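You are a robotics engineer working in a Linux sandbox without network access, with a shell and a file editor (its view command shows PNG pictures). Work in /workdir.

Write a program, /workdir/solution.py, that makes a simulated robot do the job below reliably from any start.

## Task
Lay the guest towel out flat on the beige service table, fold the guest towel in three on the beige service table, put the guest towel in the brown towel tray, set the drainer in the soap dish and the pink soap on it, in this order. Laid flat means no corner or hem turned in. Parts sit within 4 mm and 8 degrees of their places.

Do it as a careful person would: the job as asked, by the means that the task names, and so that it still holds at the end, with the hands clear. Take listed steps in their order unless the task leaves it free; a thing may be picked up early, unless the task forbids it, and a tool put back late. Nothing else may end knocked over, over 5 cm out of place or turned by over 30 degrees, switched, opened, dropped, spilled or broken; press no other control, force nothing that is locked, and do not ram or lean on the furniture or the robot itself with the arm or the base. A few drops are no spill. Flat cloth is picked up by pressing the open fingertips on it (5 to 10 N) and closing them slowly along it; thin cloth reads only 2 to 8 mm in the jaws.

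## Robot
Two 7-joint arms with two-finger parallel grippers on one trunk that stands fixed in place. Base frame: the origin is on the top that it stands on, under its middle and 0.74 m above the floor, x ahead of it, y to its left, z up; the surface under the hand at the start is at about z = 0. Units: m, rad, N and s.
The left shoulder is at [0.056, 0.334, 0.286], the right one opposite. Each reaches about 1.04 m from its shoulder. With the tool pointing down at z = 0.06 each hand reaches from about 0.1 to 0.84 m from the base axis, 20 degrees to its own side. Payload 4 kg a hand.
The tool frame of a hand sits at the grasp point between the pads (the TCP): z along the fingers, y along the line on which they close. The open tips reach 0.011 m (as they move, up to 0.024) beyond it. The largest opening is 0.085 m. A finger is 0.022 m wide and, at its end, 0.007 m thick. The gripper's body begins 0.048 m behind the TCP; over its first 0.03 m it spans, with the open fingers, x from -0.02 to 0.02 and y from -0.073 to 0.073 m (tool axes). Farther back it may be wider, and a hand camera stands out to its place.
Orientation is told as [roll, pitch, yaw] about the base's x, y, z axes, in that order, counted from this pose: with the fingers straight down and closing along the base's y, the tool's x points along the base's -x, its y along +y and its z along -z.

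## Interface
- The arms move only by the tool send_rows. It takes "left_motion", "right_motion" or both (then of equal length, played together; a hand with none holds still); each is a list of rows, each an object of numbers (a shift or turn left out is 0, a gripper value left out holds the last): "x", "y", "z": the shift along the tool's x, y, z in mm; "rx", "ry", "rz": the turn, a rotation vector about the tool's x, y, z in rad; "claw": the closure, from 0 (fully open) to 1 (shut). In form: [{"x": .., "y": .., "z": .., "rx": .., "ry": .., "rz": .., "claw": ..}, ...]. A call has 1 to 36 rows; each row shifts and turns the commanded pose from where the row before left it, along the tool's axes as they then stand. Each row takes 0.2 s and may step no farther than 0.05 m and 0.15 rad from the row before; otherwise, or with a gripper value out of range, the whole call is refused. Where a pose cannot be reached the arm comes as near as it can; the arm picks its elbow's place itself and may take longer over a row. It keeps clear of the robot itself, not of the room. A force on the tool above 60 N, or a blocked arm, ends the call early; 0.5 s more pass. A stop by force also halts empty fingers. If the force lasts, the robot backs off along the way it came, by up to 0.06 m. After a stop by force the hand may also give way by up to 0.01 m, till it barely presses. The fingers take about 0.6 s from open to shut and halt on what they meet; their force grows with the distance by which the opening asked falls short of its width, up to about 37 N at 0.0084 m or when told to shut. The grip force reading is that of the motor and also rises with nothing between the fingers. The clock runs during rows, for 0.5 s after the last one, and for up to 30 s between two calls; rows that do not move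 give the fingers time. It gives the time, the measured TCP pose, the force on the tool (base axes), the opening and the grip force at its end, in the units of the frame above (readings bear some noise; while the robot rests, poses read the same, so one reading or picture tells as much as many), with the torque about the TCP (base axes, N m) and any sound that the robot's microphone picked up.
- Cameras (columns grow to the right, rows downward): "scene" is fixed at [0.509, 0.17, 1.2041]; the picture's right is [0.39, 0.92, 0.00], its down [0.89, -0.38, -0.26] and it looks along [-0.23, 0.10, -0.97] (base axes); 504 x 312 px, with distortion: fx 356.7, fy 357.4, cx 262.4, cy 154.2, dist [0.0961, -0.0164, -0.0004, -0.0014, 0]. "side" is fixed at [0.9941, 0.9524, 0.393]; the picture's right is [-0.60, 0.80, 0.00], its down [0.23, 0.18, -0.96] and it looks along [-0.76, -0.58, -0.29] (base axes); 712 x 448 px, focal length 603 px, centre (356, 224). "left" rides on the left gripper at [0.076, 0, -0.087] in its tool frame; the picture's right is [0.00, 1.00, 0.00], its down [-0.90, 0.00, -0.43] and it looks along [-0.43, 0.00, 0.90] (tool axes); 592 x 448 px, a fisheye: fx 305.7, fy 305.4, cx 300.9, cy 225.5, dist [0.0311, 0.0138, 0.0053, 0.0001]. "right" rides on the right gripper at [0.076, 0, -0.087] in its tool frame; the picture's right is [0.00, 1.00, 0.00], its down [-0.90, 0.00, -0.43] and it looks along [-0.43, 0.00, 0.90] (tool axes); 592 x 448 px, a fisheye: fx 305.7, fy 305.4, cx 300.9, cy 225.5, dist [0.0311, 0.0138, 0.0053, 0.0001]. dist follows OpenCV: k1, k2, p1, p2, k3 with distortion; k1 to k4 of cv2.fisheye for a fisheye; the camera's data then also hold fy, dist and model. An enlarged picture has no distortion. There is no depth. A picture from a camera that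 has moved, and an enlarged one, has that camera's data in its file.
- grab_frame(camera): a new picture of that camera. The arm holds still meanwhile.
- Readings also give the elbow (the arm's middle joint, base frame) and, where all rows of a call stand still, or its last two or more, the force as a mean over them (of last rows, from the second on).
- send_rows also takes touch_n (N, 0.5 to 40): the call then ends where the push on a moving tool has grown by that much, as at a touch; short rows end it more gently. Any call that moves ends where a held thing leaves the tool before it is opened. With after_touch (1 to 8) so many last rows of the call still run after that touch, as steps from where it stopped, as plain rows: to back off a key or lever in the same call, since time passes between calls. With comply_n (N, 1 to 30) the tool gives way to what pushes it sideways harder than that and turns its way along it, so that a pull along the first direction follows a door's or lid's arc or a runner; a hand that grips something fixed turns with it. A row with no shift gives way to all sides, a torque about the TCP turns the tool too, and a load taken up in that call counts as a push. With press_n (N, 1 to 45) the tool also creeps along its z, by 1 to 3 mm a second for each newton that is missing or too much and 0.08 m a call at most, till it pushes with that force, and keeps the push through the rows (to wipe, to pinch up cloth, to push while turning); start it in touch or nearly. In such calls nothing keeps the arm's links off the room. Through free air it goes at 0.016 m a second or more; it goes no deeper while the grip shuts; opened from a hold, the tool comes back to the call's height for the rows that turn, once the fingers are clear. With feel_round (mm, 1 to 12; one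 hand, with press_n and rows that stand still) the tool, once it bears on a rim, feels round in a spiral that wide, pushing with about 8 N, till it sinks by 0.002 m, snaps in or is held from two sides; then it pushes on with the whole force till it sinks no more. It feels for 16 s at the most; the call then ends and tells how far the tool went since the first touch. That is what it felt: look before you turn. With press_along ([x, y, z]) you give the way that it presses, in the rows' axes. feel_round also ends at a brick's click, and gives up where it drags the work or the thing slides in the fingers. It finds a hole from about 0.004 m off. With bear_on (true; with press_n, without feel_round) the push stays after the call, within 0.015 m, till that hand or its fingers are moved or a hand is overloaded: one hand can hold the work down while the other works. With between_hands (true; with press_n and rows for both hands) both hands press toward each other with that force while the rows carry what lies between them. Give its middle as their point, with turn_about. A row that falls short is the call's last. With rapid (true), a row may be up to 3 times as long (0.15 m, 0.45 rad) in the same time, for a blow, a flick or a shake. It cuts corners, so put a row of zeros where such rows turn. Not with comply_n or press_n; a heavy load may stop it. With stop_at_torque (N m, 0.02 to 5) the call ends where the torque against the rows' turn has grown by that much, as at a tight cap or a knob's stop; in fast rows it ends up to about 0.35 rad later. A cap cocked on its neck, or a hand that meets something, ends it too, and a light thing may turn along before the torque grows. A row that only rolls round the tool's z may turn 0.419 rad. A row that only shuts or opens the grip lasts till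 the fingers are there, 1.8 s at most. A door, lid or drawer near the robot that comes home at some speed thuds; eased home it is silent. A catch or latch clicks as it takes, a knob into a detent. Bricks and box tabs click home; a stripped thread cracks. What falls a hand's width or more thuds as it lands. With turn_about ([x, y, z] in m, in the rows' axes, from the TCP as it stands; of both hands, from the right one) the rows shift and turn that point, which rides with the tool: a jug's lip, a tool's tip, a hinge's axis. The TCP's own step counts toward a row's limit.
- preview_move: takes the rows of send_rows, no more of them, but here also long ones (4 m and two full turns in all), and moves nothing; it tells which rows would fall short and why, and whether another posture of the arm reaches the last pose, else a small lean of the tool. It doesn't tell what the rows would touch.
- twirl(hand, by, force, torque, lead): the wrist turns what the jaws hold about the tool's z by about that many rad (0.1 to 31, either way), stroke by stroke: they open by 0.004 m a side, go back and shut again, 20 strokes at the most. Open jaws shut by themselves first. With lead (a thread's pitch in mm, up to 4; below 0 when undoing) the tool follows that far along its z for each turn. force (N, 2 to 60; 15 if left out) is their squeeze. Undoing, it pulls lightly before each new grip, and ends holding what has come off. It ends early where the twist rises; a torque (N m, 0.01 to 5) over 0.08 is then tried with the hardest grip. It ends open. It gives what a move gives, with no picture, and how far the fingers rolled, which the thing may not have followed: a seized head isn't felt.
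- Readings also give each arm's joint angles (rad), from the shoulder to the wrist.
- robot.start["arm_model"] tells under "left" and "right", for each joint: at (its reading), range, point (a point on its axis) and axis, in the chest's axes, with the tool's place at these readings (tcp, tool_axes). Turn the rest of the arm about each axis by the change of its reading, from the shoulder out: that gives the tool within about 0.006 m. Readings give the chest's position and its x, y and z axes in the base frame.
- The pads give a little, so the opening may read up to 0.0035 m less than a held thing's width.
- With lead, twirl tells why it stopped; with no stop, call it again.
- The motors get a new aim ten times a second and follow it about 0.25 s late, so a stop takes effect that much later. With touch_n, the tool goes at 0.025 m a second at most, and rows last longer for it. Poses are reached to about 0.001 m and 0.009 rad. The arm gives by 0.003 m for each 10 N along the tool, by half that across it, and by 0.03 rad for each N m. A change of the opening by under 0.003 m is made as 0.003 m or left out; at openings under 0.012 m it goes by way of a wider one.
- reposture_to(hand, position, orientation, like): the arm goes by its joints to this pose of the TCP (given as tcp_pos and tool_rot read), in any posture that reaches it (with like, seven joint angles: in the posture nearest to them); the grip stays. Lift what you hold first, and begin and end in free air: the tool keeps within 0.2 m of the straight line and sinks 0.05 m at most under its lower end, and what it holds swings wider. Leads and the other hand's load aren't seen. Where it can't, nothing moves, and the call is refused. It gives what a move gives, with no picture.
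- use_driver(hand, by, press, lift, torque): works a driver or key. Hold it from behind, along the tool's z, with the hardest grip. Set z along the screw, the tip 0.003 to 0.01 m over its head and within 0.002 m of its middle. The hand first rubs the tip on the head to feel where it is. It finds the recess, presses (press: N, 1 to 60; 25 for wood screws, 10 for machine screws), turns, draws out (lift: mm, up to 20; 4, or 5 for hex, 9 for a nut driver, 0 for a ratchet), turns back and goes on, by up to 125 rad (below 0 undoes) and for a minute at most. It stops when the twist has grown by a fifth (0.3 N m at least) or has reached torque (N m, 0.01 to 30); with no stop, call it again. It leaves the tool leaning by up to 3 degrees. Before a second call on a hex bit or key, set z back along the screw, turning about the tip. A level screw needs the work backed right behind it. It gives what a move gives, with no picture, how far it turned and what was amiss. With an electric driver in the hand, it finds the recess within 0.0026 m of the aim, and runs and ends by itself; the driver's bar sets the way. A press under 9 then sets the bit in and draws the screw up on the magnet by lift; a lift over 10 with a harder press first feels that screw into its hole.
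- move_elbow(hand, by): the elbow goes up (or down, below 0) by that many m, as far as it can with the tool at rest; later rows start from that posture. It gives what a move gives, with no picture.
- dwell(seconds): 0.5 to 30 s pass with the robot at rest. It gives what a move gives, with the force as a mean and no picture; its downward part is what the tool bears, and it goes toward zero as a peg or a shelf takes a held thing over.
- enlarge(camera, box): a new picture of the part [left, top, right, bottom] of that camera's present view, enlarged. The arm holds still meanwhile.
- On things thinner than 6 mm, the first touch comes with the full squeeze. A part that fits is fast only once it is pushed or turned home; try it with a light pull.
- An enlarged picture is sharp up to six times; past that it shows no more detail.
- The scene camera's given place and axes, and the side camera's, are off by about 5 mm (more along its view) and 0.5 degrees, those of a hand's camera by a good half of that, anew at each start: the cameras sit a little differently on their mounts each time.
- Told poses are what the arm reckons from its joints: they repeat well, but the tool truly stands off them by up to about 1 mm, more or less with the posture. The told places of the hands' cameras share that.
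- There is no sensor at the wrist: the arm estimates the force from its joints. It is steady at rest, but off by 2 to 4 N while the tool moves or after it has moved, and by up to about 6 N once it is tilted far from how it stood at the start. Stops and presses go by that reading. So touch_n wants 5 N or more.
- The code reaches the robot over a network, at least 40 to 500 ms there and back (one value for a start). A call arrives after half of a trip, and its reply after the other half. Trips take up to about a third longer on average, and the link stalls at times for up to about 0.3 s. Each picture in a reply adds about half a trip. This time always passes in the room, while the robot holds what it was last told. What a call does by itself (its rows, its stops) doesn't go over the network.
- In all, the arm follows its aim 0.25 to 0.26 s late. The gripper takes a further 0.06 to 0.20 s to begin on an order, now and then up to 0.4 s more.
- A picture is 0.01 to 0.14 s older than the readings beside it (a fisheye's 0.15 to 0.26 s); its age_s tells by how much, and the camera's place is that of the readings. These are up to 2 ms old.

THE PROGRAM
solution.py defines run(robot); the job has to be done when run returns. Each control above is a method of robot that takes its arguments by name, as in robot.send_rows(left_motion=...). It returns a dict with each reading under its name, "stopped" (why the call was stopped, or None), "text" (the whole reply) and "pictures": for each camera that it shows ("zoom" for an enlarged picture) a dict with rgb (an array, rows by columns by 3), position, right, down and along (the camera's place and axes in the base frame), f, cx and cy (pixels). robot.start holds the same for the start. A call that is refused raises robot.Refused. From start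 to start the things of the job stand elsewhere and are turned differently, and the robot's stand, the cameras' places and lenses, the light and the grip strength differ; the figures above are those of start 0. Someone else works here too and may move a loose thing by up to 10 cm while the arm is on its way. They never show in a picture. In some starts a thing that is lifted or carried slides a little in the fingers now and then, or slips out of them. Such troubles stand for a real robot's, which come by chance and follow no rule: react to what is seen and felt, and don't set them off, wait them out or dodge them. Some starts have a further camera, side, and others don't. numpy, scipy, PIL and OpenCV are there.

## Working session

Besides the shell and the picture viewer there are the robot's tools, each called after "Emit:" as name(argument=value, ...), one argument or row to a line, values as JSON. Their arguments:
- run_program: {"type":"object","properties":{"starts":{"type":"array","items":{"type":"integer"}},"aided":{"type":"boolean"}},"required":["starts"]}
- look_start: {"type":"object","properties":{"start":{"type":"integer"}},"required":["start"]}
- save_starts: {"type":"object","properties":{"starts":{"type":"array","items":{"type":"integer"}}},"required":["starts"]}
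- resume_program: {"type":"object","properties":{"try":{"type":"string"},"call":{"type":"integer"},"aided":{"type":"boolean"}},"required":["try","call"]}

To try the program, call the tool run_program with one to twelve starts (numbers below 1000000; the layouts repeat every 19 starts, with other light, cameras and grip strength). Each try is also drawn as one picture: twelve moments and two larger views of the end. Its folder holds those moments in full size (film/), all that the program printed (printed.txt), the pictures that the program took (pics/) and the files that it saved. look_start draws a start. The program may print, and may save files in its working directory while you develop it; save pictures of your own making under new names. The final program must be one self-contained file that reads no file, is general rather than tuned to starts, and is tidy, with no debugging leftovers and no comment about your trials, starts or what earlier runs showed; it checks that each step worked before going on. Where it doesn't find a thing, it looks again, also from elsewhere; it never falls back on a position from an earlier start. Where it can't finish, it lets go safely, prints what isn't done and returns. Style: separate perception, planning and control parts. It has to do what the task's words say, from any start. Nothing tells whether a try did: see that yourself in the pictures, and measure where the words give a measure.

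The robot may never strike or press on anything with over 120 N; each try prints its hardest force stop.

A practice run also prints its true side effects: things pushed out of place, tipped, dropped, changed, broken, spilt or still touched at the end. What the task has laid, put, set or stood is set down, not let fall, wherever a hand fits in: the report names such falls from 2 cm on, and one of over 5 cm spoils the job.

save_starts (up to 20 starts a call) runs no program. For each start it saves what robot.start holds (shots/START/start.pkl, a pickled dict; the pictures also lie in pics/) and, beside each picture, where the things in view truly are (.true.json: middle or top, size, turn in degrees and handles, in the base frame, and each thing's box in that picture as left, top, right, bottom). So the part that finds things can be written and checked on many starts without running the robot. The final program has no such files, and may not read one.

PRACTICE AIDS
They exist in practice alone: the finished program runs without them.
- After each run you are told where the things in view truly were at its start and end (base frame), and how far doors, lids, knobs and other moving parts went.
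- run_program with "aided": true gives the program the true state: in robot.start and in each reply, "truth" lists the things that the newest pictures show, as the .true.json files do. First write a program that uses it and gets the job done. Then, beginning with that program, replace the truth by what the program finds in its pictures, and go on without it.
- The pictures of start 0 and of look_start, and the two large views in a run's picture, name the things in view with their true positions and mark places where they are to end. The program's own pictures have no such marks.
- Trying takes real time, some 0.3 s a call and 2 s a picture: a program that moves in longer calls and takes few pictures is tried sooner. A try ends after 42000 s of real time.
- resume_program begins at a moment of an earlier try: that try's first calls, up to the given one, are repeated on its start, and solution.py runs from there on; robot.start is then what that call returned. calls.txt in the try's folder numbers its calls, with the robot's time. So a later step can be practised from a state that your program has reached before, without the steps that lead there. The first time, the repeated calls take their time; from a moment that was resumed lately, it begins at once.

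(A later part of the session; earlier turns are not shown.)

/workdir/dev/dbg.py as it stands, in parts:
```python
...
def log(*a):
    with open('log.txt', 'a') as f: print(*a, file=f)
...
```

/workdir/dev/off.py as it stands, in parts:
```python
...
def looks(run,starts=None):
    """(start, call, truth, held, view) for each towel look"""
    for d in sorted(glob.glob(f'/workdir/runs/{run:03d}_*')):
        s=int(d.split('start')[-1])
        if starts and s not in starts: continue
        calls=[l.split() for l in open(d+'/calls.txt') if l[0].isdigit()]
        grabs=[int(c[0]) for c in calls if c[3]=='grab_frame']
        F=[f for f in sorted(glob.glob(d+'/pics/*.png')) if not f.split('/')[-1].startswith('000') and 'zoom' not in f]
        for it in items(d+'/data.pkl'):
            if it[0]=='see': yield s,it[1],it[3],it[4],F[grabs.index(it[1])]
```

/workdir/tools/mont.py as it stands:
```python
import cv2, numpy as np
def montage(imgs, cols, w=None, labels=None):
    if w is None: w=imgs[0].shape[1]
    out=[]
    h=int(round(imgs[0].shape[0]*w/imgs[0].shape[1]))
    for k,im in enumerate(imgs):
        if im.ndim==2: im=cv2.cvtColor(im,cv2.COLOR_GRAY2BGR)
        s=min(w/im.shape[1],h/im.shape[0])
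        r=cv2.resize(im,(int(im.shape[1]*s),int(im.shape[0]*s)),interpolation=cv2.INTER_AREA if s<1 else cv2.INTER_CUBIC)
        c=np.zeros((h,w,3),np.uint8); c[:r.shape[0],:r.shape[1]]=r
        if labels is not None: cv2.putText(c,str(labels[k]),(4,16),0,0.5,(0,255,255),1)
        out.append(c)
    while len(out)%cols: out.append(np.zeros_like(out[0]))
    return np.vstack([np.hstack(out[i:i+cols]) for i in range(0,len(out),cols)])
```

Emit:
run_program(
  starts=[1,2,3,4,5,6,8,11,12,13,15,17],
  aided=true,
)

```text
start 1: the program ran to its end; ended at 354 s after 150 calls; force stops 0; side effects: none; picture: runs/014_start1/film.png
truly, at the start (base frame, m): guest towel middle [0.288, 0.183, 0.024], its own corners [[0.411, 0.2, 0.007], [0.35, 0.286, 0.007], [0.164, 0.192, 0.024], [0.203, 0.074, 0.048]], 27% lying open; beige service table top [0.33, -0.15, 0.0], turned 90.0 degrees; towel tray top [0.489, -0.467, 0.004], turned 72.0 degrees; soap drainer middle [0.58, 0.214, 0.014], turned 180.0 degrees; guest soap middle [0.58, 0.294, 0.015], turned 180.0 degrees; laundry tub middle [0.287, 0.185, 0.033], turned 117.0 degrees; soap dish middle [0.58, 0.12, 0.012], turned 180.0 degrees; soap tray middle [0.58, 0.2, 0.006], turned 90.0 degrees
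truly, at the end (base frame, m): guest towel middle [0.303, -0.142, 0.005], its own corners [[0.372, -0.252, 0.009], [0.195, -0.062, 0.016], [0.09, -0.17, 0.006], [0.294, -0.356, 0.003]], 69% lying open; beige service table top [0.33, -0.15, 0.0], turned 90.0 degrees; towel tray top [0.489, -0.467, 0.004], turned 72.0 degrees; soap drainer middle [0.58, 0.214, 0.014], turned 180.0 degrees; guest soap middle [0.58, 0.294, 0.015], turned 180.0 degrees; laundry tub middle [0.289, 0.186, 0.033], turned 117.0 degrees; soap tray middle [0.58, 0.2, 0.006], turned 90.0 degrees
flat True 4 66; flat True 1 100; flat True 1 133;

start 2: the program ran to its end; ended at 491 s after 205 calls; force stops 0; side effects: towel tray was pushed out of place; picture: runs/014_start2/film.png
truly, at the start (base frame, m): guest towel middle [0.278, 0.201, 0.024], its own corners [[0.39, 0.149, 0.007], [0.385, 0.254, 0.007], [0.179, 0.276, 0.024], [0.147, 0.156, 0.048]], 26% lying open; beige service table top [0.33, -0.15, 0.0], turned 90.0 degrees; towel tray top [0.469, -0.415, 0.004], turned 92.0 degrees; soap drainer middle [0.58, 0.214, 0.014], turned 180.0 degrees; guest soap middle [0.58, 0.294, 0.015], turned 180.0 degrees; laundry tub middle [0.277, 0.203, 0.033], turned 84.0 degrees; soap dish middle [0.58, 0.12, 0.012], turned 180.0 degrees; soap tray middle [0.58, 0.2, 0.006], turned 90.0 degrees
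truly, at the end (base frame, m): guest towel middle [0.308, -0.115, 0.004], its own corners [[0.429, 0.127, 0.003], [0.557, -0.111, 0.032], [0.205, -0.341, 0.003], [0.056, -0.123, 0.009]], 100% lying open; beige service table top [0.33, -0.15, 0.0], turned 90.0 degrees; towel tray top [0.659, -0.201, 0.004], turned -179.0 degrees; soap drainer middle [0.58, 0.214, 0.014], turned 180.0 degrees; guest soap middle [0.58, 0.294, 0.015], turned 180.0 degrees; laundry tub middle [0.282, 0.203, 0.033], turned 84.0 degrees
flat True 5 83; flat False 6 205;

start 3: the program ran to its end; ended at 452 s after 189 calls; force stops 0; side effects: none; picture: runs/014_start3/film.png
truly, at the start (base frame, m): guest towel middle [0.264, 0.175, 0.024], its own corners [[0.352, 0.087, 0.007], [0.383, 0.188, 0.007], [0.196, 0.279, 0.024], [0.125, 0.176, 0.048]], 27% lying open; beige service table top [0.33, -0.15, 0.0], turned 90.0 degrees; towel tray top [0.495, -0.434, 0.004], turned 105.0 degrees; soap drainer middle [0.58, 0.214, 0.014], turned 180.0 degrees; guest soap middle [0.58, 0.294, 0.015], turned 180.0 degrees; laundry tub middle [0.264, 0.177, 0.033], turned 64.0 degrees; soap dish middle [0.58, 0.12, 0.012], turned 180.0 degrees; soap tray middle [0.58, 0.2, 0.006], turned 90.0 degrees
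truly, at the end (base frame, m): guest towel middle [0.371, -0.098, 0.003], its own corners [[0.635, -0.054, 0.005], [0.457, 0.15, 0.008], [0.114, -0.13, 0.01], [0.289, -0.342, 0.008]], 100% lying open; beige service table top [0.33, -0.15, 0.0], turned 90.0 degrees; towel tray top [0.495, -0.434, 0.004], turned 105.0 degrees; soap drainer middle [0.58, 0.214, 0.014], turned 180.0 degrees; guest soap middle [0.58, 0.294, 0.015], turned 180.0 degrees; brown towel tray middle [0.495, -0.434, 0.011], turned 105.0 degrees; laundry tub middle [0.267, 0.176, 0.033], turned 64.0 degrees; soap tray middle [0.58, 0.2, 0.006], turned 90.0 degrees
Trying again: the towel is not where it was seen
flat True 4 59; flat True 1 92; flat True 1 126; setback 4 send_rows was refused: row 1 steps farther than a row can; nothing moved
flat True 2 175; setback 5 a pinch came up empty

start 4: the program ran to its end; ended at 282 s after 115 calls; force stops 0; side effects: none; picture: runs/014_start4/film.png
truly, at the start (base frame, m): guest towel middle [0.324, 0.195, 0.024], its own corners [[0.447, 0.19, 0.007], [0.403, 0.285, 0.007], [0.204, 0.227, 0.024], [0.22, 0.103, 0.048]], 27% lying open; beige service table top [0.33, -0.15, 0.0], turned 90.0 degrees; towel tray top [0.477, -0.377, 0.004], turned 107.0 degrees; soap drainer middle [0.58, 0.214, 0.014], turned 180.0 degrees; guest soap middle [0.58, 0.294, 0.015], turned 180.0 degrees; laundry tub middle [0.322, 0.197, 0.033], turned 106.0 degrees; soap tray middle [0.58, 0.2, 0.006], turned 90.0 degrees; soap dish middle [0.58, 0.12, 0.012], turned 180.0 degrees
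truly, at the end (base frame, m): guest towel middle [0.205, -0.13, 0.019], its own corners [[0.271, -0.115, 0.011], [0.178, -0.041, 0.007], [0.339, -0.184, 0.011], [0.372, -0.156, 0.013]], 32% lying open; beige service table top [0.33, -0.15, 0.0], turned 90.0 degrees; towel tray top [0.477, -0.377, 0.004], turned 107.0 degrees; soap drainer middle [0.58, 0.214, 0.014], turned 180.0 degrees; guest soap middle [0.58, 0.294, 0.015], turned 180.0 degrees; brown towel tray middle [0.477, -0.377, 0.011], turned 107.0 degrees; laundry tub middle [0.323, 0.197, 0.033], turned 106.0 degrees
Trying again: found no way to lay the towel down
flat False 6 115;

start 5: the program ran to its end; ended at 413 s after 165 calls; force stops 0; side effects: none; picture: runs/014_start5/film.png
truly, at the start (base frame, m): guest towel middle [0.466, 0.4, 0.024], its own corners [[0.482, 0.277, 0.007], [0.568, 0.338, 0.007], [0.476, 0.524, 0.024], [0.357, 0.485, 0.048]], 26% lying open; beige service table top [0.269, 0.085, 0.0], turned 45.0 degrees; towel tray top [0.231, -0.206, 0.004], turned 44.0 degrees; soap drainer middle [0.703, 0.166, 0.014], turned 135.0 degrees; guest soap middle [0.759, 0.222, 0.015], turned 135.0 degrees; laundry tub middle [0.467, 0.401, 0.033], turned 26.0 degrees; brown towel tray middle [0.231, -0.206, 0.011], turned 44.0 degrees; soap dish middle [0.636, 0.099, 0.012], turned 135.0 degrees; soap tray middle [0.693, 0.156, 0.006], turned 45.0 degrees
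truly, at the end (base frame, m): guest towel middle [0.329, 0.096, 0.005], its own corners [[0.413, 0.202, 0.011], [0.224, 0.015, 0.009], [0.113, 0.127, 0.003], [0.314, 0.313, 0.003]], 71% lying open; beige service table top [0.269, 0.085, 0.0], turned 45.0 degrees; towel tray top [0.231, -0.206, 0.004], turned 44.0 degrees; soap drainer middle [0.703, 0.166, 0.014], turned 135.0 degrees; guest soap middle [0.759, 0.222, 0.015], turned 135.0 degrees; brown towel tray middle [0.231, -0.206, 0.011], turned 44.0 degrees
flat True 3 50; flat True 1 84; setback 5 a pinch came up empty
flat True 1 114; flat True 1 148;

start 6: the program ran to its end; ended at 365 s after 166 calls; force stops 0; side effects: none; picture: runs/014_start6/film.png
truly, at the start (base frame, m): guest towel middle [0.315, 0.206, 0.024], its own corners [[0.411, 0.128, 0.007], [0.432, 0.231, 0.007], [0.237, 0.303, 0.024], [0.177, 0.194, 0.048]], 27% lying open; beige service table top [0.33, -0.15, 0.0], turned 90.0 degrees; towel tray top [0.462, -0.442, 0.004], turned 111.0 degrees; soap drainer middle [0.58, 0.214, 0.014], turned 180.0 degrees; guest soap middle [0.58, 0.294, 0.015], turned 180.0 degrees; laundry tub middle [0.315, 0.209, 0.033], turned 70.0 degrees; soap dish middle [0.58, 0.12, 0.012], turned 180.0 degrees; soap tray middle [0.58, 0.2, 0.006], turned 90.0 degrees
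truly, at the end (base frame, m): guest towel middle [0.416, -0.076, 0.006], its own corners [[0.631, -0.014, 0.003], [0.526, -0.266, 0.003], [0.33, -0.186, 0.016], [0.456, 0.058, 0.036]], 69% lying open; beige service table top [0.33, -0.15, 0.0], turned 90.0 degrees; towel tray top [0.462, -0.442, 0.004], turned 111.0 degrees; soap drainer middle [0.58, 0.214, 0.014], turned 180.0 degrees; guest soap middle [0.58, 0.294, 0.015], turned 180.0 degrees; laundry tub middle [0.32, 0.206, 0.033], turned 70.0 degrees; soap tray middle [0.58, 0.2, 0.006], turned 90.0 degrees
flat True 3 52; setback 5 a pinch came up empty
flat True 0 67; flat True 1 101; flat True 2 150;

start 8: the program ran to its end; ended at 616 s after 258 calls; force stops 0; side effects: none; picture: runs/014_start8/film.png
truly, at the start (base frame, m): guest towel middle [0.208, 0.14, 0.024], its own corners [[0.294, 0.052, 0.007], [0.327, 0.151, 0.007], [0.142, 0.246, 0.024], [0.069, 0.145, 0.048]], 27% lying open; beige service table top [0.28, -0.2, 0.0], turned 90.0 degrees; towel tray top [0.464, -0.421, 0.004], turned 87.0 degrees; soap drainer middle [0.53, 0.164, 0.014], turned 180.0 degrees; guest soap middle [0.53, 0.244, 0.015], turned 180.0 degrees; soap dish middle [0.53, 0.07, 0.012], turned 180.0 degrees; soap tray middle [0.53, 0.15, 0.006], turned 90.0 degrees; brown towel tray middle [0.464, -0.421, 0.011], turned 87.0 degrees; laundry tub middle [0.208, 0.143, 0.033], turned 63.0 degrees
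truly, at the end (base frame, m): guest towel middle [0.457, -0.192, 0.013], its own corners [[0.37, -0.04, 0.003], [0.201, -0.176, 0.003], [0.581, -0.097, 0.003], [0.682, -0.309, 0.003]], 51% lying open; beige service table top [0.28, -0.2, 0.0], turned 90.0 degrees; towel tray top [0.464, -0.421, 0.004], turned 87.0 degrees; soap drainer middle [0.53, 0.164, 0.014], turned -180.0 degrees; guest soap middle [0.53, 0.244, 0.015], turned -180.0 degrees; brown towel tray middle [0.464, -0.421, 0.011], turned 87.0 degrees; laundry tub middle [0.207, 0.137, 0.033], turned 60.0 degrees; soap dish middle [0.53, 0.07, 0.012], turned -180.0 degrees; tea things tray middle [0.24, -0.347, -0.234], turned 90.0 degrees
flat True 3 50; flat True 1 83; Trying again: a pinch came up empty
flat True 2 132; flat False 6 258;

start 11: the program ran to its end; ended at 556 s after 241 calls; force stops 0; side effects: none; picture: runs/014_start11/film.png
truly, at the start (base frame, m): guest towel middle [0.351, 0.188, 0.024], its own corners [[0.47, 0.155, 0.007], [0.448, 0.258, 0.007], [0.241, 0.246, 0.024], [0.23, 0.122, 0.048]], 26% lying open; beige service table top [0.33, -0.15, 0.0], turned 90.0 degrees; towel tray top [0.482, -0.439, 0.004], turned 78.0 degrees; soap drainer middle [0.58, 0.214, 0.014], turned 180.0 degrees; guest soap middle [0.58, 0.294, 0.015], turned 180.0 degrees; soap tray middle [0.58, 0.2, 0.006], turned 90.0 degrees; laundry tub middle [0.35, 0.19, 0.033], turned 93.0 degrees; soap dish middle [0.58, 0.12, 0.012], turned 180.0 degrees
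truly, at the end (base frame, m): guest towel middle [0.31, -0.118, 0.013], its own corners [[0.243, -0.166, 0.003], [0.07, -0.114, 0.013], [0.503, -0.157, 0.016], [0.446, -0.102, 0.005]], 40% lying open; beige service table top [0.33, -0.15, 0.0], turned 90.0 degrees; towel tray top [0.482, -0.439, 0.004], turned 78.0 degrees; soap drainer middle [0.58, 0.214, 0.014], turned 180.0 degrees; guest soap middle [0.58, 0.294, 0.015], turned 180.0 degrees; laundry tub middle [0.351, 0.19, 0.033], turned 93.0 degrees; soap tray middle [0.58, 0.2, 0.006], turned 90.0 degrees
flat True 5 77; flat True 1 111; flat False 6 241;

start 12: the program ran to its end; ended at 434 s after 178 calls; force stops 0; side effects: none; picture: runs/014_start12/film.png
truly, at the start (base frame, m): guest towel middle [0.3, 0.199, 0.024], its own corners [[0.414, 0.151, 0.007], [0.405, 0.256, 0.007], [0.198, 0.271, 0.024], [0.171, 0.149, 0.048]], 26% lying open; beige service table top [0.33, -0.15, 0.0], turned 90.0 degrees; towel tray top [0.469, -0.41, 0.004], turned 69.0 degrees; soap drainer middle [0.58, 0.214, 0.014], turned 180.0 degrees; guest soap middle [0.58, 0.294, 0.015], turned 180.0 degrees; laundry tub middle [0.299, 0.202, 0.033], turned 86.0 degrees; soap dish middle [0.58, 0.12, 0.012], turned 180.0 degrees; soap tray middle [0.58, 0.2, 0.006], turned 90.0 degrees
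truly, at the end (base frame, m): guest towel middle [0.379, -0.077, 0.003], its own corners [[0.123, -0.15, 0.003], [0.196, 0.108, 0.003], [0.62, 0.004, 0.003], [0.558, -0.265, 0.003]], 100% lying open; beige service table top [0.33, -0.15, 0.0], turned 90.0 degrees; towel tray top [0.469, -0.41, 0.004], turned 69.0 degrees; soap drainer middle [0.58, 0.214, 0.014], turned 180.0 degrees; guest soap middle [0.58, 0.294, 0.015], turned 180.0 degrees; brown towel tray middle [0.469, -0.41, 0.011], turned 69.0 degrees; laundry tub middle [0.302, 0.201, 0.033], turned 86.0 degrees; soap tray middle [0.58, 0.2, 0.006], turned 90.0 degrees
flat True 3 49; flat True 4 131; flat True 1 165; setback 4 a pinch came up empty

start 13: the program ran to its end; ended at 579 s after 262 calls; force stops 0; side effects: none; picture: runs/014_start13/film.png
truly, at the start (base frame, m): guest towel middle [0.291, 0.197, 0.024], its own corners [[0.406, 0.15, 0.007], [0.396, 0.255, 0.007], [0.189, 0.267, 0.024], [0.163, 0.145, 0.048]], 26% lying open; beige service table top [0.33, -0.15, 0.0], turned 90.0 degrees; towel tray top [0.501, -0.38, 0.004], turned 108.0 degrees; soap drainer middle [0.58, 0.214, 0.014], turned 180.0 degrees; guest soap middle [0.58, 0.294, 0.015], turned 180.0 degrees; laundry tub middle [0.29, 0.199, 0.033], turned 86.0 degrees; soap dish middle [0.58, 0.12, 0.012], turned 180.0 degrees; soap tray middle [0.58, 0.2, 0.006], turned 90.0 degrees
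truly, at the end (base frame, m): guest towel middle [0.353, -0.113, 0.005], its own corners [[0.437, 0.103, 0.003], [0.569, -0.14, 0.003], [0.419, -0.236, 0.018], [0.307, 0.006, 0.017]], 70% lying open; beige service table top [0.33, -0.15, 0.0], turned 90.0 degrees; towel tray top [0.501, -0.38, 0.004], turned 108.0 degrees; soap drainer middle [0.58, 0.214, 0.014], turned 180.0 degrees; guest soap middle [0.58, 0.294, 0.015], turned 180.0 degrees; brown towel tray middle [0.501, -0.38, 0.011], turned 108.0 degrees
flat True 3 50; flat True 1 83; flat True 1 116; setback 5 the load slipped out of the fingers
flat True 0 131; flat True 6 245;

start 15: the program ran to its end; ended at 382 s after 172 calls; force stops 0; side effects: none; picture: runs/014_start15/film.png
truly, at the start (base frame, m): guest towel middle [0.321, 0.192, 0.024], its own corners [[0.444, 0.21, 0.007], [0.382, 0.295, 0.007], [0.197, 0.201, 0.024], [0.237, 0.083, 0.048]], 27% lying open; beige service table top [0.33, -0.15, 0.0], turned 90.0 degrees; towel tray top [0.515, -0.406, 0.004], turned 103.0 degrees; soap drainer middle [0.58, 0.214, 0.014], turned 180.0 degrees; guest soap middle [0.58, 0.294, 0.015], turned 180.0 degrees; laundry tub middle [0.319, 0.194, 0.033], turned 117.0 degrees; soap dish middle [0.58, 0.12, 0.012], turned 180.0 degrees; soap tray middle [0.58, 0.2, 0.006], turned 90.0 degrees
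truly, at the end (base frame, m): guest towel middle [0.335, -0.109, 0.005], its own corners [[0.555, -0.109, 0.003], [0.39, 0.106, 0.004], [0.266, 0.005, 0.009], [0.423, -0.216, 0.02]], 70% lying open; beige service table top [0.33, -0.15, 0.0], turned 90.0 degrees; towel tray top [0.515, -0.406, 0.004], turned 103.0 degrees; soap drainer middle [0.58, 0.214, 0.014], turned 180.0 degrees; guest soap middle [0.58, 0.294, 0.015], turned 180.0 degrees; laundry tub middle [0.324, 0.196, 0.033], turned 117.0 degrees; soap tray middle [0.58, 0.2, 0.006], turned 90.0 degrees
flat True 4 65; setback 4 a pinch came up empty
flat True 1 95; setback 5 a pinch came up empty
flat True 1 123; flat True 1 156;

start 17: the program ran to its end; ended at 463 s after 194 calls; force stops 0; side effects: none; picture: runs/014_start17/film.png
truly, at the start (base frame, m): guest towel middle [0.304, 0.207, 0.024], its own corners [[0.427, 0.188, 0.007], [0.393, 0.287, 0.007], [0.188, 0.252, 0.024], [0.191, 0.128, 0.048]], 26% lying open; beige service table top [0.33, -0.15, 0.0], turned 90.0 degrees; towel tray top [0.469, -0.421, 0.004], turned 111.0 degrees; soap drainer middle [0.58, 0.214, 0.014], turned 180.0 degrees; guest soap middle [0.58, 0.294, 0.015], turned 180.0 degrees; soap dish middle [0.58, 0.12, 0.012], turned 180.0 degrees; soap tray middle [0.58, 0.2, 0.006], turned 90.0 degrees; laundry tub middle [0.303, 0.209, 0.033], turned 100.0 degrees; brown towel tray middle [0.469, -0.421, 0.011], turned 111.0 degrees
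truly, at the end (base frame, m): guest towel middle [0.425, -0.072, 0.005], its own corners [[0.578, -0.235, 0.003], [0.613, 0.034, 0.003], [0.462, 0.058, 0.009], [0.421, -0.214, 0.013]], 69% lying open; beige service table top [0.33, -0.15, 0.0], turned 90.0 degrees; towel tray top [0.469, -0.421, 0.004], turned 111.0 degrees; soap drainer middle [0.58, 0.214, 0.014], turned 180.0 degrees; guest soap middle [0.58, 0.294, 0.015], turned 180.0 degrees; brown towel tray middle [0.469, -0.421, 0.011], turned 111.0 degrees
flat True 5 85; setback 5 a pinch came up empty
flat True 0 100; flat True 4 177;
```

```bash
cd /workdir; for s in 1 2 3 4 5 6 8 11 12 13 15 17; do grep -h "FOLD" runs/014_start$s/log.txt | sed "s/^/s$s /"; done | sort -k3,3; grep -h tighten runs/014_*/log.txt | head -20; grep -c pinch runs/014_*/log.txt | tr '\n' ' '
```

```text
s1   FOLD v0 1st dir -1.0 E 0.290 err [ -3. -10.] side [-9. -6.] z [0.009 0.013] shift -0.020 len 0.296 top 0.022 lean [0.5, 0.5]
s13   FOLD v0 1st dir -1.0 E 0.290 err [-8. -5.] side [8. 8.] z [0.014 0.016] shift -0.019 len 0.298 top 0.02 lean [0.5, 0.5]
s15   FOLD v0 1st dir -0.8 E 0.290 err [-8. -5.] side [7. 1.] z [0.023 0.009] shift -0.021 len 0.302 top 0.023 lean [0.5, 0.5]
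s17   FOLD v0 1st dir -1.0 E 0.290 err [-6. -2.] side [13.  2.] z [0.025 0.009] shift -0.018 len 0.306 top 0.025 lean [0.5, 0.5]
s5   FOLD v0 1st dir -0.7 E 0.290 err [ -1. -11.] side [-1. -0.] z [0.014 0.011] shift -0.017 len 0.299 top 0.021 lean [0.5, 0.5]
s6   FOLD v0 1st dir -0.9 E 0.290 err [-18. -10.] side [ 2. -5.] z [0.019 0.014] shift -0.017 len 0.296 top 0.021 lean [0.5, 0.5]
s8   FOLD v0 1st dir -0.9 E 0.290 err [ -4. -12.] side [-9.  2.] z [0.012 0.007] shift -0.019 len 0.309 top 0.028 lean [0.5, 0.5]
s1   FOLD v1 1st dir -0.7 E 0.290 err [-6. -4.] side [ 2. -2.] z [0.015 0.008] shift -0.015 len 0.296 top 0.017 lean [0.2, 0.2]
s11   FOLD v1 1st dir -1.0 E 0.290 err [1. 8.] side [5. 2.] z [0.009 0.011] shift -0.019 len 0.304 top 0.021 lean [0.2, 0.2]
s13   FOLD v1 1st dir -0.9 E 0.290 err [  0. -16.] side [-5.  5.] z [0.017 0.018] shift -0.019 len 0.299 top 0.021 lean [0.2, 0.2]
s15   FOLD v1 1st dir -0.8 E 0.290 err [ -1. -11.] side [-4.  1.] z [0.009 0.02 ] shift -0.019 len 0.298 top 0.021 lean [0.2, 0.2]
s17   FOLD v1 1st dir -1.0 E 0.290 err [-7. -1.] side [-1. -3.] z [0.013 0.009] shift -0.020 len 0.295 top 0.018 lean [0.2, 0.2]
s2   FOLD v1 1st dir -1.0 E 0.290 err [-2. -3.] side [ 2. -2.] z [0.012 0.014] shift -0.014 len 0.299 top 0.016 lean [0.2, 0.2]
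s5   FOLD v1 1st dir 0.7 E 0.290 err [5. 6.] side [0. 3.] z [0.009 0.011] shift -0.021 len 0.305 top 0.02 lean [0.2, 0.2]
s6   FOLD v1 1st dir 0.8 E 0.290 err [-58. -63.] side [-4.  2.] z [0.014 0.015] shift -0.022 len 0.301 top 0.023 lean [0.2, 0.2]
s8   FOLD v1 1st dir -0.8 E 0.290 err [ 5. -8.] side [-13.  -8.] z [0.014 0.013] shift -0.016 len 0.302 top 0.028 lean [0.2, 0.2]
s1   FOLD v2 1st dir 0.7 E 0.290 err [ 3. 18.] side [ -5. -12.] z [0.016 0.009] shift -0.021 len 0.305 top 0.022 lean [0.0, 0.0]
s11   FOLD v2 1st dir -1.0 E 0.290 err [-57. -51.] side [6. 3.] z [0.018 0.015] shift -0.020 len 0.299 top 0.024 lean [0.0, 0.0]
s12   FOLD v2 1st dir 1.0 E 0.290 err [-58. -54.] side [-7.  1.] z [0.015 0.015] shift -0.021 len 0.301 top 0.027 lean [0.0, 0.0]
s3   FOLD v2 1st dir -0.9 E 0.290 err [-62. -52.] side [-4. -1.] z [0.016 0.019] shift -0.021 len 0.301 top 0.026 lean [0.0, 0.0]
s6   FOLD v2 1st dir -0.9 E 0.290 err [-33. -56.] side [2. 4.] z [0.036 0.016] shift -0.021 len 0.293 top 0.036 lean [0.0, 0.0]
s8   FOLD v2 1st dir 0.8 E 0.290 err [ 4. -1.] side [-4. -2.] z [0.023 0.014] shift -0.016 len 0.293 top 0.028 lean [0.0, 0.0]
s12   FOLD v3 1st dir -1.0 E 0.290 err [-25. -26.] side [5. 7.] z [0.009 0.015] shift -0.009 len 0.318 top 0.021 lean [0.0, 0.0]
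s13   FOLD v3 1st dir -0.9 E 0.290 err [14.  9.] side [-0. -6.] z [0.014 0.02 ] shift -0.027 len 0.297 top 0.02 lean [0.0, 0.0]
s3   FOLD v3 1st dir -1.0 E 0.290 err [-12.   3.] side [ 2. 12.] z [0.009 0.01 ] shift -0.017 len 0.314 top 0.024 lean [0.0, 0.0]
s13   FOLD v4 1st dir -0.9 E 0.290 err [10. -0.] side [ 0. 13.] z [0.02  0.015] shift -0.019 len 0.292 top 0.026 lean [0.3, 0.3]
s5   FOLD v4 1st dir -0.7 E 0.290 err [ -9. -20.] side [2. 7.] z [0.02 0.01] shift -0.018 len 0.308 top 0.02 lean [0.3, 0.3]
     tighten dt 1.0 [(0.0077, 7.6), (0.0056, 10.1)]
     tighten dt 0.9 [(0.004, 43.5), (0.0053, 9.8)]
     tighten dt 0.9 [(0.0059, 6.1), (0.004, 44.1)]
     tighten dt 0.9 [(0.004, 43.8), (0.0053, 5.6)]
     tighten dt 0.9 [(0.004, 43.9), (0.0068, 9.1)]
     tighten dt 0.9 [(0.004, 43.4), (0.0047, 4.4)]
     tighten dt 0.8 [(0.0065, 9.8), (0.0065, 8.7)]
     tighten dt 0.8 [(0.0076, 5.2), (0.0073, 2.7)]
     tighten dt 0.9 [(0.0057, 13.5), (0.0076, 4.9)]
     tighten dt 0.8 [(0.0067, 7.1), (0.0076, 6.5)]
     tighten dt 0.8 [(0.0073, 6.0), (0.0081, 7.8)]
     tighten dt 0.8 [(0.0049, 13.7), (0.0057, 12.2)]
     tighten dt 0.8 [(0.0043, 20.4), (0.0084, 5.0)]
     tighten dt 1.0 [(0.0068, 6.4), (0.0065, 7.4)]
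     tighten dt 0.9 [(0.0077, 4.9), (0.006, 8.4)]
     tighten dt 1.0 [(0.0071, 5.7), (0.0109, 23.6)]
     tighten dt 0.9 [(0.008, 7.4), (0.0077, 7.3)]
     tighten dt 1.0 [(0.0056, 16.7), (0.0068, 5.4)]
     tighten dt 1.0 [(0.0048, 3.5), (0.0077, 7.5)]
     tighten dt 0.9 [(0.0065, 8.7), (0.008, 5.7)]
runs/014_start1/log.txt:9 runs/014_start11/log.txt:15 runs/014_start12/log.txt:12 runs/014_start13/log.txt:16 runs/014_start15/log.txt:13 runs/014_start17/log.txt:13 runs/014_start2/log.txt:13 runs/014_start3/log.txt:12 runs/014_start4/log.txt:7 runs/014_start5/log.txt:11 runs/014_start6/log.txt:11 runs/014_start8/log.txt:17 
```

```bash
cd /workdir && cat tools/tops.py; cat runs/014_start2/log.txt | cut -c1-260
```

```text
import sys,glob,os; sys.path.insert(0,os.path.dirname(__file__))
from mont import *
# tops.py run width first last [starts]
run,w,a,b=sys.argv[1],int(sys.argv[2]),int(sys.argv[3]),int(sys.argv[4])
D=sorted(glob.glob(f'/workdir/runs/{int(run):03d}_*'),key=lambda d:int(d.split('start')[-1]))
if len(sys.argv)>5: D=[d for d in D if d.split('start')[-1] in sys.argv[5:]]
rows=[sorted(glob.glob(d+'/top_*.jpg'))[a:b if b else None] for d in D]
n=max(map(len,rows)); blank=np.zeros((400,400,3),np.uint8)
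ims=[cv2.imread(r[i]) if i<len(r) else blank for r in rows for i in range(n)]
cv2.imwrite('/workdir/view/m.jpg',montage(ims,n*max(1,1900//(n*w)),w),[1,88])
[5] t=18.5 wall=67 area 0.0366 box 0.285x0.146 open 0.26 top 0.062 sides [0.105 0.208 0.126 0.247] cz [0.007 0.007 0.024 0.048] 
     plan cpu 0.6 corner dist [0.08] {'l': (array([0.327, 0.198, 0.005, 1.466, 0.   , 0.   ]), array([ 0.53 , -0.136,  0.035,  1.309,  0.   ,  0.   ]))}
     pinch [9] touch z 0.0099 dt 2.1 [(0.0159, 0.0136, 20.1)]
     lifted [(0.0112, 19.2)]
     release [12] {'left': 0.01}
[16] t=44.7 wall=418 area 0.0466 box 0.336x0.219 open 0.39 top 0.054 sides [0.148 0.202 0.105 0.154] cz [0.003 0.006 0.003 0.004] 
     plan cpu 3.0 corner dist [0.028, 0.044] {'l': (array([ 0.303, -0.103,  0.005,  2.549,  0.   ,  0.   ]), array([ 0.097, -0.134,  0.012,  2.225,  0.   ,  0.   ])), 'r': (array([ 0.433, -0.213,  0.005,  1.68 ,  0.   ,  0.   ]), array([ 0.237, -0.317,  0.012,
     pinch [23] touch z 0.0005 0.0038 dt 2.9 [(0.0027, 0.0048, 22.0), (0.0059, 0.0112, 20.3)]
     !! [24] miss 0.005 None {'left': (array([ 0.3  , -0.103,  0.045,  2.549,  0.   ,  0.   ,  0.   ]), 0.0048, [-1.7, -1.6, -0.2]), 'right': (array([ 0.43 , -0.21 ,  0.045,  1.68 ,  0.   ,  0.   ,  0.   ]), 0.0108, [1.5, 1.3, -1.2])} t: 60.8 | left_tcp_pos: [
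     lifted [(0.0048, 22.1), (0.0108, 19.2)]
     pull [26] 0.168 -> 0.33 stopped in row 19 (right hand): the force on the tool changed by as much as was asked; the commanded pose now lies on the row's line, as far along as the tool got [(0.0044, [1.9, -3.8, -1.6]), (0.01, [-2.9, 1.6, -0.8])]
     release [28] {'left': 0.0044, 'right': 0.01}
[32] t=85.7 wall=857 area 0.0935 box 0.391x0.263 open 0.78 top 0.034 sides [0.234 0.356 0.249 0.298] cz [0.012 0.013 0.003 0.009] 
     no plan [array([0.465, 0.083]), array([0.255, 0.081])]
     no plan [array([0.465, 0.083]), array([0.255, 0.081])]
     plan cpu 0.7 corner dist [0.026, 0.025] {'r': (array([0.465, 0.083, 0.005, 3.154, 0.   , 0.   ]), array([ 0.237, -0.317,  0.012,  2.225, -0.304,  0.397])), 'l': (array([0.255, 0.081, 0.005, 1.583, 0.   , 0.   ]), array([ 0.097, -0.134,  0.012,  2.225,  0.
     pinch [39] touch z 0.0005 -0.0003 dt 6.5 [(0.0033, 0.0072, 7.1), (0.0029, 0.0064, 13.3)]
     tighten dt 0.9 [(0.0072, 6.6), (0.0064, 12.3)]
     !! [41] miss 0.006 None {'right': (array([0.46 , 0.082, 0.045, 3.154, 0.   , 0.   , 0.   ]), 0.0064, [-5.9, -0.7, -1.1]), 'left': (array([0.251, 0.081, 0.045, 1.583, 0.   , 0.   , 0.   ]), 0.0064, [7.1, -1.4, -0.9])} t: 105.7 | left_tcp_pos: [0.2501, 0.08
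     lifted [(0.0064, 4.8), (0.0064, 12.8)]
     !! [42] miss 0.005 None {'right': (array([ 0.584, -0.038,  0.46 ,  2.225,  0.349,  0.195,  0.   ]), 0.006, [-3.5, 3.9, -1.9]), 'left': (array([ 0.456,  0.128,  0.46 ,  2.225,  0.178, -0.091,  0.   ]), 0.0052, [1.9, -5.6, -0.1])} t: 110.4 | left_tcp_pos: [
     pull [43] 0.206 -> 0.248 stopped in row 4 (right hand): the held thing left the tool; the commanded pose is now the measured one [(0.0052, [-0.2, -2.6, -0.6]), (0.0, [0.6, -0.2, -1.0])]
     release [43] {'right': 0.0}
     release [46] {'left': 0.0052}
[50] t=130.2 wall=1421 area 0.0463 box 0.470x0.153 open 0.41 top 0.046 sides [0.189 0.292 0.244 0.266] cz [0.003 0.003 0.006 0.007] 
     plan cpu 0.9 corner dist [0.028, 0.021] {'r': (array([ 0.506, -0.243,  0.005,  2.838,  0.   ,  0.   ]), array([ 0.562, -0.186,  0.012,  3.142,  0.   ,  0.   ])), 'l': (array([ 0.09 , -0.146,  0.005,  2.448,  0.   ,  0.   ]), array([ 0.078, -0.186,  0.012,
     pinch [57] touch z 0.0008 -0.0036 dt 2.7 [(0.0038, 0.006, 15.3), (-0.0002, 0.0104, 21.7)]
     lifted [(0.006, 14.8), (0.01, 21.4)]
     pull [60] 0.430 -> 0.493 None [(0.01, [1.4, 0.4, -1.2]), (0.0056, [-1.9, -1.0, -0.4])]
     release [62] {'left': 0.01, 'right': 0.0056}
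[66] t=164.9 wall=1738 area 0.0721 box 0.520x0.237 open 0.63 top 0.024 sides [0.263 0.431 0.25  0.398] cz [0.003 0.011 0.009 0.004] 
     no plan [array([0.173, 0.114]), array([ 0.253, -0.086])]
     plan cpu 0.9 corner dist [0.024, 0.03] {'r': (array([ 0.425, -0.188,  0.005,  3.731,  0.   ,  0.   ]), array([ 0.176, -0.141,  0.012,  4.451, -0.052, -0.193])), 'l': (array([ 0.608, -0.065,  0.005,  3.731,  0.   ,  0.   ]), array([0.236, 0.082, 0.012, 4.4
     pinch [73] touch z 0.0014 0.003 dt 6.6 [(0.0039, 0.0096, 20.2), (0.0059, 0.0084, 6.1)]
     tighten dt 0.8 [(0.0096, 20.3), (0.0084, 5.6)]
     lifted [(0.0048, 22.2), (0.0044, 21.5)]
     pull [77] 0.217 -> 0.222 stopped in row 4 (right hand): the force on the tool changed by as much as was asked; the commanded pose now lies on the row's line, as far along as the tool got [(0.004, [-0.1, -4.6, -0.1]), (0.0044, [2.0, 2.6, 1.4])]
     release [79] {'left': 0.004, 'right': 0.0044}
[83] t=207.6 wall=2204 area 0.1199 box 0.455x0.284 open 1.0 top 0.011 sides [0.266 0.445 0.276 0.442] cz [0.004 0.007 0.003 0.003] FLAT
     plan cpu 0.1 corner dist [0.032, 0.026] {'l': (array([0.206, 0.074, 0.005, 4.44 , 0.   , 0.   ]), array([ 0.398,  0.02 ,  0.028,  4.44 , -0.241,  0.067])), 'r': (array([ 0.142, -0.153,  0.005,  4.44 , -0.081, -0.289]), array([ 0.335, -0.206,  0.028,  4.44
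     pinch [90] touch z -0.0001 0.0029 dt 2.3 [(0.0026, 0.0056, 15.6), (0.0049, 0.0048, 22.0)]
     lifted [(0.0052, 14.9), (0.0044, 21.7)]
     release [93] {'left': 0.0052, 'right': 0.0044}
[99] t=232.9 wall=2418 area 0.0813 box 0.301x0.291 open 0.69 top 0.016 sides [0.274 0.154 0.273 0.158] cz [0.004 0.008 0.012 0.014] 
  FOLD v1 1st dir -1.0 E 0.290 err [-2. -3.] side [ 2. -2.] z [0.012 0.014] shift -0.014 len 0.299 top 0.016 lean [0.2, 0.2]
[101] t=235.8 wall=2428 area 0.0809 box 0.302x0.287 open 0.69 top 0.016 sides [0.274 0.154 0.273 0.158] cz [0.004 0.008 0.012 0.014] 
     plan cpu 0.7 corner dist [0.127] {'l': (array([0.328, 0.037, 0.005, 2.933, 0.   , 0.   ]), array([ 0.11 , -0.146,  0.02 ,  1.571,  0.   ,  0.   ]))}
     pinch [106] touch z 0.0025 dt 2.1 [(0.0049, 0.0116, 20.1)]
     lifted [(0.0112, 18.7)]
     release [109] {'left': 0.0072}
[113] t=262.2 wall=2685 area 0.0393 box 0.317x0.191 open 0.33 top 0.049 sides [0.098 0.057 0.229 0.274] cz [0.018 0.003 0.017 0.003] 
     no plan [array([ 0.129, -0.221]), array([ 0.325, -0.233])]
     plan cpu 0.8 corner dist [0.109, 0.044] {'l': (array([ 0.085, -0.149,  0.005,  2.001,  0.   ,  0.   ]), array([ 0.205, -0.179,  0.012,  3.011,  0.   ,  0.   ])), 'r': (array([ 0.325, -0.233,  0.005,  2.366,  0.   ,  0.   ]), array([ 0.611, -0.232,  0.012,
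     pinch [120] touch z 0.0033 0.0043 dt 2.9 [(0.0062, 0.0096, 19.6), (0.0065, 0.006, 14.2)]
     lifted [(0.0068, 12.5), (0.0056, 13.4)]
     !! [122] miss 0.004 None {'left': (array([ 0.317,  0.074,  0.455,  3.011,  0.071, -0.071,  0.   ]), 0.0068, [-0.4, -1.4, -1.4]), 'right': (array([0.569, 0.041, 0.455, 3.011, 0.323, 0.236, 0.   ]), 0.0056, [-0.7, -1.9, -0.4])} t: 282.7 | left_tcp_pos: [0.3
     pull [123] 0.260 -> 0.331 stopped in row 10 (left hand): the force on the tool changed by as much as was asked; the commanded pose now lies on the row's line, as far along as the tool got [(0.0068, [4.4, -2.3, 0.4]), (0.0056, [-4.1, -1.5, 0.0])]
     !! [124] miss 0.006 None {'left': (array([0.074, 0.012, 0.37 , 1.833, 0.   , 0.   , 0.   ]), 0.0068, [1.4, -3.3, -0.3]), 'right': (array([ 0.16 , -0.308,  0.37 ,  1.83 , -0.098, -0.022,  0.   ]), 0.0052, [0.3, 3.8, -0.7])} t: 290.0 | left_tcp_pos: [0.072,
     release [125] {'left': 0.0068, 'right': 0.0052}
[129] t=300.2 wall=3099 area 0.0748 box 0.404x0.259 open 0.63 top 0.04 sides [0.069 0.362 0.13  0.292] cz [0.003 0.003 0.003 0.003] 
     plan cpu 1.2 corner dist [0.119, 0.011] {'r': (array([0.444, 0.079, 0.005, 3.366, 0.   , 0.   ]), array([ 0.237, -0.317,  0.012,  2.225, -0.304,  0.397])), 'l': (array([0.224, 0.029, 0.005, 3.366, 0.   , 0.   ]), array([ 0.097, -0.134,  0.012,  2.225,  0.
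     pinch [136] touch z 0.0012 0.0002 dt 2.8 [(0.0036, 0.0096, 20.4), (0.0031, 0.0068, 19.6)]
     !! [137] miss 0.006 None {'right': (array([0.447, 0.066, 0.045, 3.366, 0.   , 0.   , 0.   ]), 0.0088, [1.7, -0.4, -0.5]), 'left': (array([0.217, 0.026, 0.045, 3.366, 0.   , 0.   , 0.   ]), 0.0068, [-1.0, -0.8, 0.1])} t: 316.7 | left_tcp_pos: [0.2161, 0.02
     lifted [(0.0088, 17.8), (0.0068, 19.2)]
     pull [139] 0.224 -> 0.284 stopped in row 9 (left hand): the force on the tool changed by as much as was asked; the commanded pose now lies on the row's line, as far along as the tool got [(0.0064, [1.2, -4.0, -0.8]), (0.008, [-0.6, 2.0, -0.6])]
     !! [141] miss 0.005 None {'left': (array([0.61 , 0.023, 0.012, 1.559, 0.   , 0.   , 0.   ]), 0.0064, [-0.4, -2.6, 1.8]), 'right': (array([ 0.61 , -0.255,  0.012,  1.568,  0.   ,  0.   ,  0.   ]), 0.0084, [-0.4, 1.1, 2.2])} t: 332.0 | left_tcp_pos: [0.6084
     release [141] {'left': 0.0064, 'right': 0.0084}
[145] t=339.9 wall=3424 area 0.0789 box 0.399x0.284 open 0.67 top 0.03 sides [0.172 0.338 0.199 0.265] cz [0.007 0.007 0.009 0.003] 
     no plan [array([0.593, 0.009]), array([ 0.39 , -0.317])]
     no plan [array([0.593, 0.009]), array([ 0.39 , -0.317])]
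     no plan [array([0.593, 0.009]), array([ 0.39 , -0.317])]
     no plan [array([0.593, 0.009]), array([ 0.39 , -0.317])]
     no plan [array([ 0.639, -0.226]), array([ 0.39 , -0.317])]
     no plan [array([ 0.369, -0.136]), array([ 0.39 , -0.317])]
     no plan [array([ 0.354, -0.163]), array([ 0.39 , -0.317])]
     plan cpu 0.6 corner dist [0.082, 0.035] {'l': (array([ 0.639, -0.226,  0.005,  2.257,  0.253, -0.309]), array([ 0.611, -0.232,  0.012,  3.011,  0.397, -0.052])), 'r': (array([ 0.39 , -0.317,  0.005,  3.127,  0.   ,  0.   ]), array([ 0.205, -0.179,  0.012,
     pinch [152] touch z 0.0068 0.0009 dt 2.3 [(0.0077, 0.0048, 21.8), (0.0042, 0.0064, 21.3)]
     !! [153] miss 0.006 stopped in row 1 (right hand): the held thing left the tool; the commanded pose is now the measured one {'left': (array([ 0.636, -0.228,  0.045,  2.257,  0.253, -0.309,  0.   ]), 0.0048, [0.0, -1.7, -1.1]), 'right': (array([ 0.381, -0.
     lifted [(0.0048, 21.8), (0.0072, 22.0)]
     !! [154] miss 0.005 None {'left': (array([ 0.575,  0.04 ,  0.455,  3.011,  0.261, -0.147,  0.   ]), 0.0044, [0.2, -1.1, -0.3]), 'right': (array([0.311, 0.075, 0.455, 3.011, 0.105, 0.17 , 0.   ]), 0.0084, [0.6, 0.1, -4.1])} t: 363.9 | left_tcp_pos: [0.5687
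     pull [155] 0.269 -> 0.291 stopped in row 5 (right hand): the force on the tool changed by as much as was asked; the commanded pose now lies on the row's line, as far along as the tool got [(0.0044, [-2.4, -0.6, -0.8]), (0.008, [4.3, 0.1, -5.6])]
     !! [156] miss 0.005 None {'left': (array([0.19 , 0.03 , 0.425, 4.716, 0.   , 0.   , 0.   ]), 0.0044, [0.1, -3.3, 0.0]), 'right': (array([ 0.19 , -0.262,  0.425,  4.717,  0.   ,  0.   ,  0.   ]), 0.0076, [-0.1, 3.6, -5.4])} t: 370.3 | left_tcp_pos: [0.19, 
     !! [157] miss 0.009 None {'left': (array([0.6  , 0.027, 0.012, 4.716, 0.   , 0.   , 0.   ]), 0.0044, [-1.7, -2.2, 3.1]), 'right': (array([ 0.6  , -0.259,  0.012,  4.717,  0.   ,  0.   ,  0.   ]), 0.0032, [-0.1, 2.9, 1.8])} t: 374.4 | left_tcp_pos: [0.6017
     release [157] {'left': 0.0044, 'right': 0.0032}
[161] t=380.8 wall=3717 area 0.0710 box 0.331x0.255 open 0.58 top 0.064 sides [0.194 0.269 0.186 0.296] cz [0.007 0.003 0.008 0.003] 
     no plan [array([ 0.442, -0.267]), array([ 0.634, -0.256])]
     plan cpu 0.7 corner dist [0.018, 0.019] {'l': (array([ 0.398, -0.03 ,  0.005,  3.353,  0.   ,  0.   ]), array([ 0.094, -0.13 ,  0.012,  2.225,  0.   ,  0.   ])), 'r': (array([ 0.442, -0.267,  0.005,  4.873,  0.   ,  0.   ]), array([ 0.241, -0.321,  0.012,
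     pinch [168] touch z -0.0035 0.001 dt 1.9 [(-0.0003, 0.0064, 8.8), (0.0044, 0.0076, 17.6)]
     tighten dt 0.9 [(0.0064, 9.4), (0.0076, 18.0)]
     !! [170] miss 0.005 None {'left': (array([ 0.392, -0.027,  0.045,  3.353,  0.   ,  0.   ,  0.   ]), 0.0064, [-0.1, -0.6, -0.6]), 'right': (array([ 0.441, -0.267,  0.045,  4.873,  0.   ,  0.   ,  0.   ]), 0.006, [0.9, 0.5, -1.1])} t: 397.6 | left_tcp_pos: 
     lifted [(0.0064, 9.2), (0.006, 14.1)]
     pull [172] 0.240 -> 0.419 stopped in row 21 (right hand): the force on the tool changed by as much as was asked; the commanded pose now lies on the row's line, as far along as the tool got [(0.006, [2.7, -3.3, 0.1]), (0.0056, [-0.7, 2.9, -0.4])]
     release [174] {'left': 0.006, 'right': 0.0052}
[178] t=422.2 wall=4004 area 0.0999 box 0.457x0.238 open 0.82 top 0.035 sides [0.159 0.43  0.21  0.438] cz [0.007 0.007 0.008 0.014] 
     plan cpu 1.2 corner dist [0.028, 0.028] {'l': (array([ 0.64 , -0.067,  0.005, -0.269,  0.096, -0.027]), array([0.642, 0.014, 0.012, 0.   , 0.   , 0.   ])), 'r': (array([0.25 , 0.04 , 0.005, 2.872, 0.   , 0.   ]), array([0.238, 0.014, 0.012, 3.142, 0.   , 
     pinch [185] touch z 0.0055 0.0003 dt 2.3 [(0.0084, 0.0076, 18.7), (0.0032, 0.0052, 21.5)]
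     !! [186] miss 0.008 None {'left': (array([ 0.642, -0.066,  0.045, -0.269,  0.096, -0.027,  0.   ]), 0.0056, [0.0, -0.9, -1.2]), 'right': (array([0.249, 0.045, 0.045, 2.872, 0.   , 0.   , 0.   ]), 0.0048, [0.8, 0.8, -1.2])} t: 439.4 | left_tcp_pos: [0.6393
     lifted [(0.0056, 13.9), (0.0048, 21.3)]
     release [188] {'left': 0.0052, 'right': 0.0048}
[192] t=455.8 wall=4258 area 0.1189 box 0.447x0.287 open 0.98 top 0.028 sides [0.256 0.442 0.268 0.438] cz [0.003 0.007 0.003 0.006] 
     plan cpu 0.7 corner dist [0.029, 0.024] {'l': (array([0.24 , 0.026, 0.005, 1.519, 0.   , 0.   ]), array([ 0.087, -0.107,  0.012,  2.094,  0.   ,  0.   ])), 'r': (array([ 0.229, -0.202,  0.005,  1.519, -0.015, -0.3  ]), array([ 0.201, -0.305,  0.012,  2.09
     pinch [199] touch z -0.0002 0.0018 dt 6.3 [(0.0027, 0.0084, 5.4), (0.005, 0.0068, 7.2)]
     tighten dt 0.9 [(0.0084, 4.8), (0.0068, 7.6)]
     lifted [(0.0076, 3.1), (0.0044, 21.7)]
     release [203] {'left': 0.0044, 'right': 0.0044}
     !! [204] miss 0.005 None {'left': (array([ 0.087, -0.107,  0.012,  2.094,  0.   ,  0.   ,  0.05 ]), 0.0504, [0.4, -0.7, -0.1]), 'right': (array([ 0.201, -0.305,  0.012,  2.094, -0.35 ,  0.606,  0.05 ]), 0.0504, [-0.4, 0.4, -0.3])} t: 489.2 | left_tcp_pos:
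```

```bash
cd /workdir && cat tools/mont.py && cat > tools/folds.py <<'EOF'
import sys,glob,os,re; sys.path.insert(0,os.path.dirname(__file__))
from mont import *
run=int(sys.argv[1]); want=sys.argv[2].split(','); out=[]
for d in sorted(glob.glob(f'/workdir/runs/{run:03d}_*')):
    n=-1
    for l in open(d+'/log.txt'):
        if l.startswith('['): n+=1
        if 'FOLD' in l and l.split()[1] in want:
            im=cv2.imread(d+f'/top_{n:02d}.jpg')[50:350,50:350].copy(); m=re.search(r'dir (\S+).*err (\[.*?\])',l)
            cv2.putText(im,d.split('start')[-1]+' '+l.split()[1]+' '+m[1]+' '+m[2],(2,16),0,0.55,(0,0,0),2); out.append((l.split()[1],im))
out.sort(key=lambda x:x[0])
cv2.imwrite('/workdir/view/m.jpg',montage([o[1] for o in out],6,300),[1,88])
EOF
python3 tools/folds.py 14 v0,v1,v2,v3
```

```text
import cv2, numpy as np
def montage(imgs, cols, w=None, labels=None):
    if w is None: w=imgs[0].shape[1]
    out=[]
    h=int(round(imgs[0].shape[0]*w/imgs[0].shape[1]))
    for k,im in enumerate(imgs):
        if im.ndim==2: im=cv2.cvtColor(im,cv2.COLOR_GRAY2BGR)
        s=min(w/im.shape[1],h/im.shape[0])
        r=cv2.resize(im,(int(im.shape[1]*s),int(im.shape[0]*s)),interpolation=cv2.INTER_AREA if s<1 else cv2.INTER_CUBIC)
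        c=np.zeros((h,w,3),np.uint8); c[:r.shape[0],:r.shape[1]]=r
        if labels is not None: cv2.putText(c,str(labels[k]),(4,16),0,0.5,(0,255,255),1)
        out.append(c)
    while len(out)%cols: out.append(np.zeros_like(out[0]))
    return np.vstack([np.hstack(out[i:i+cols]) for i in range(0,len(out),cols)])
```

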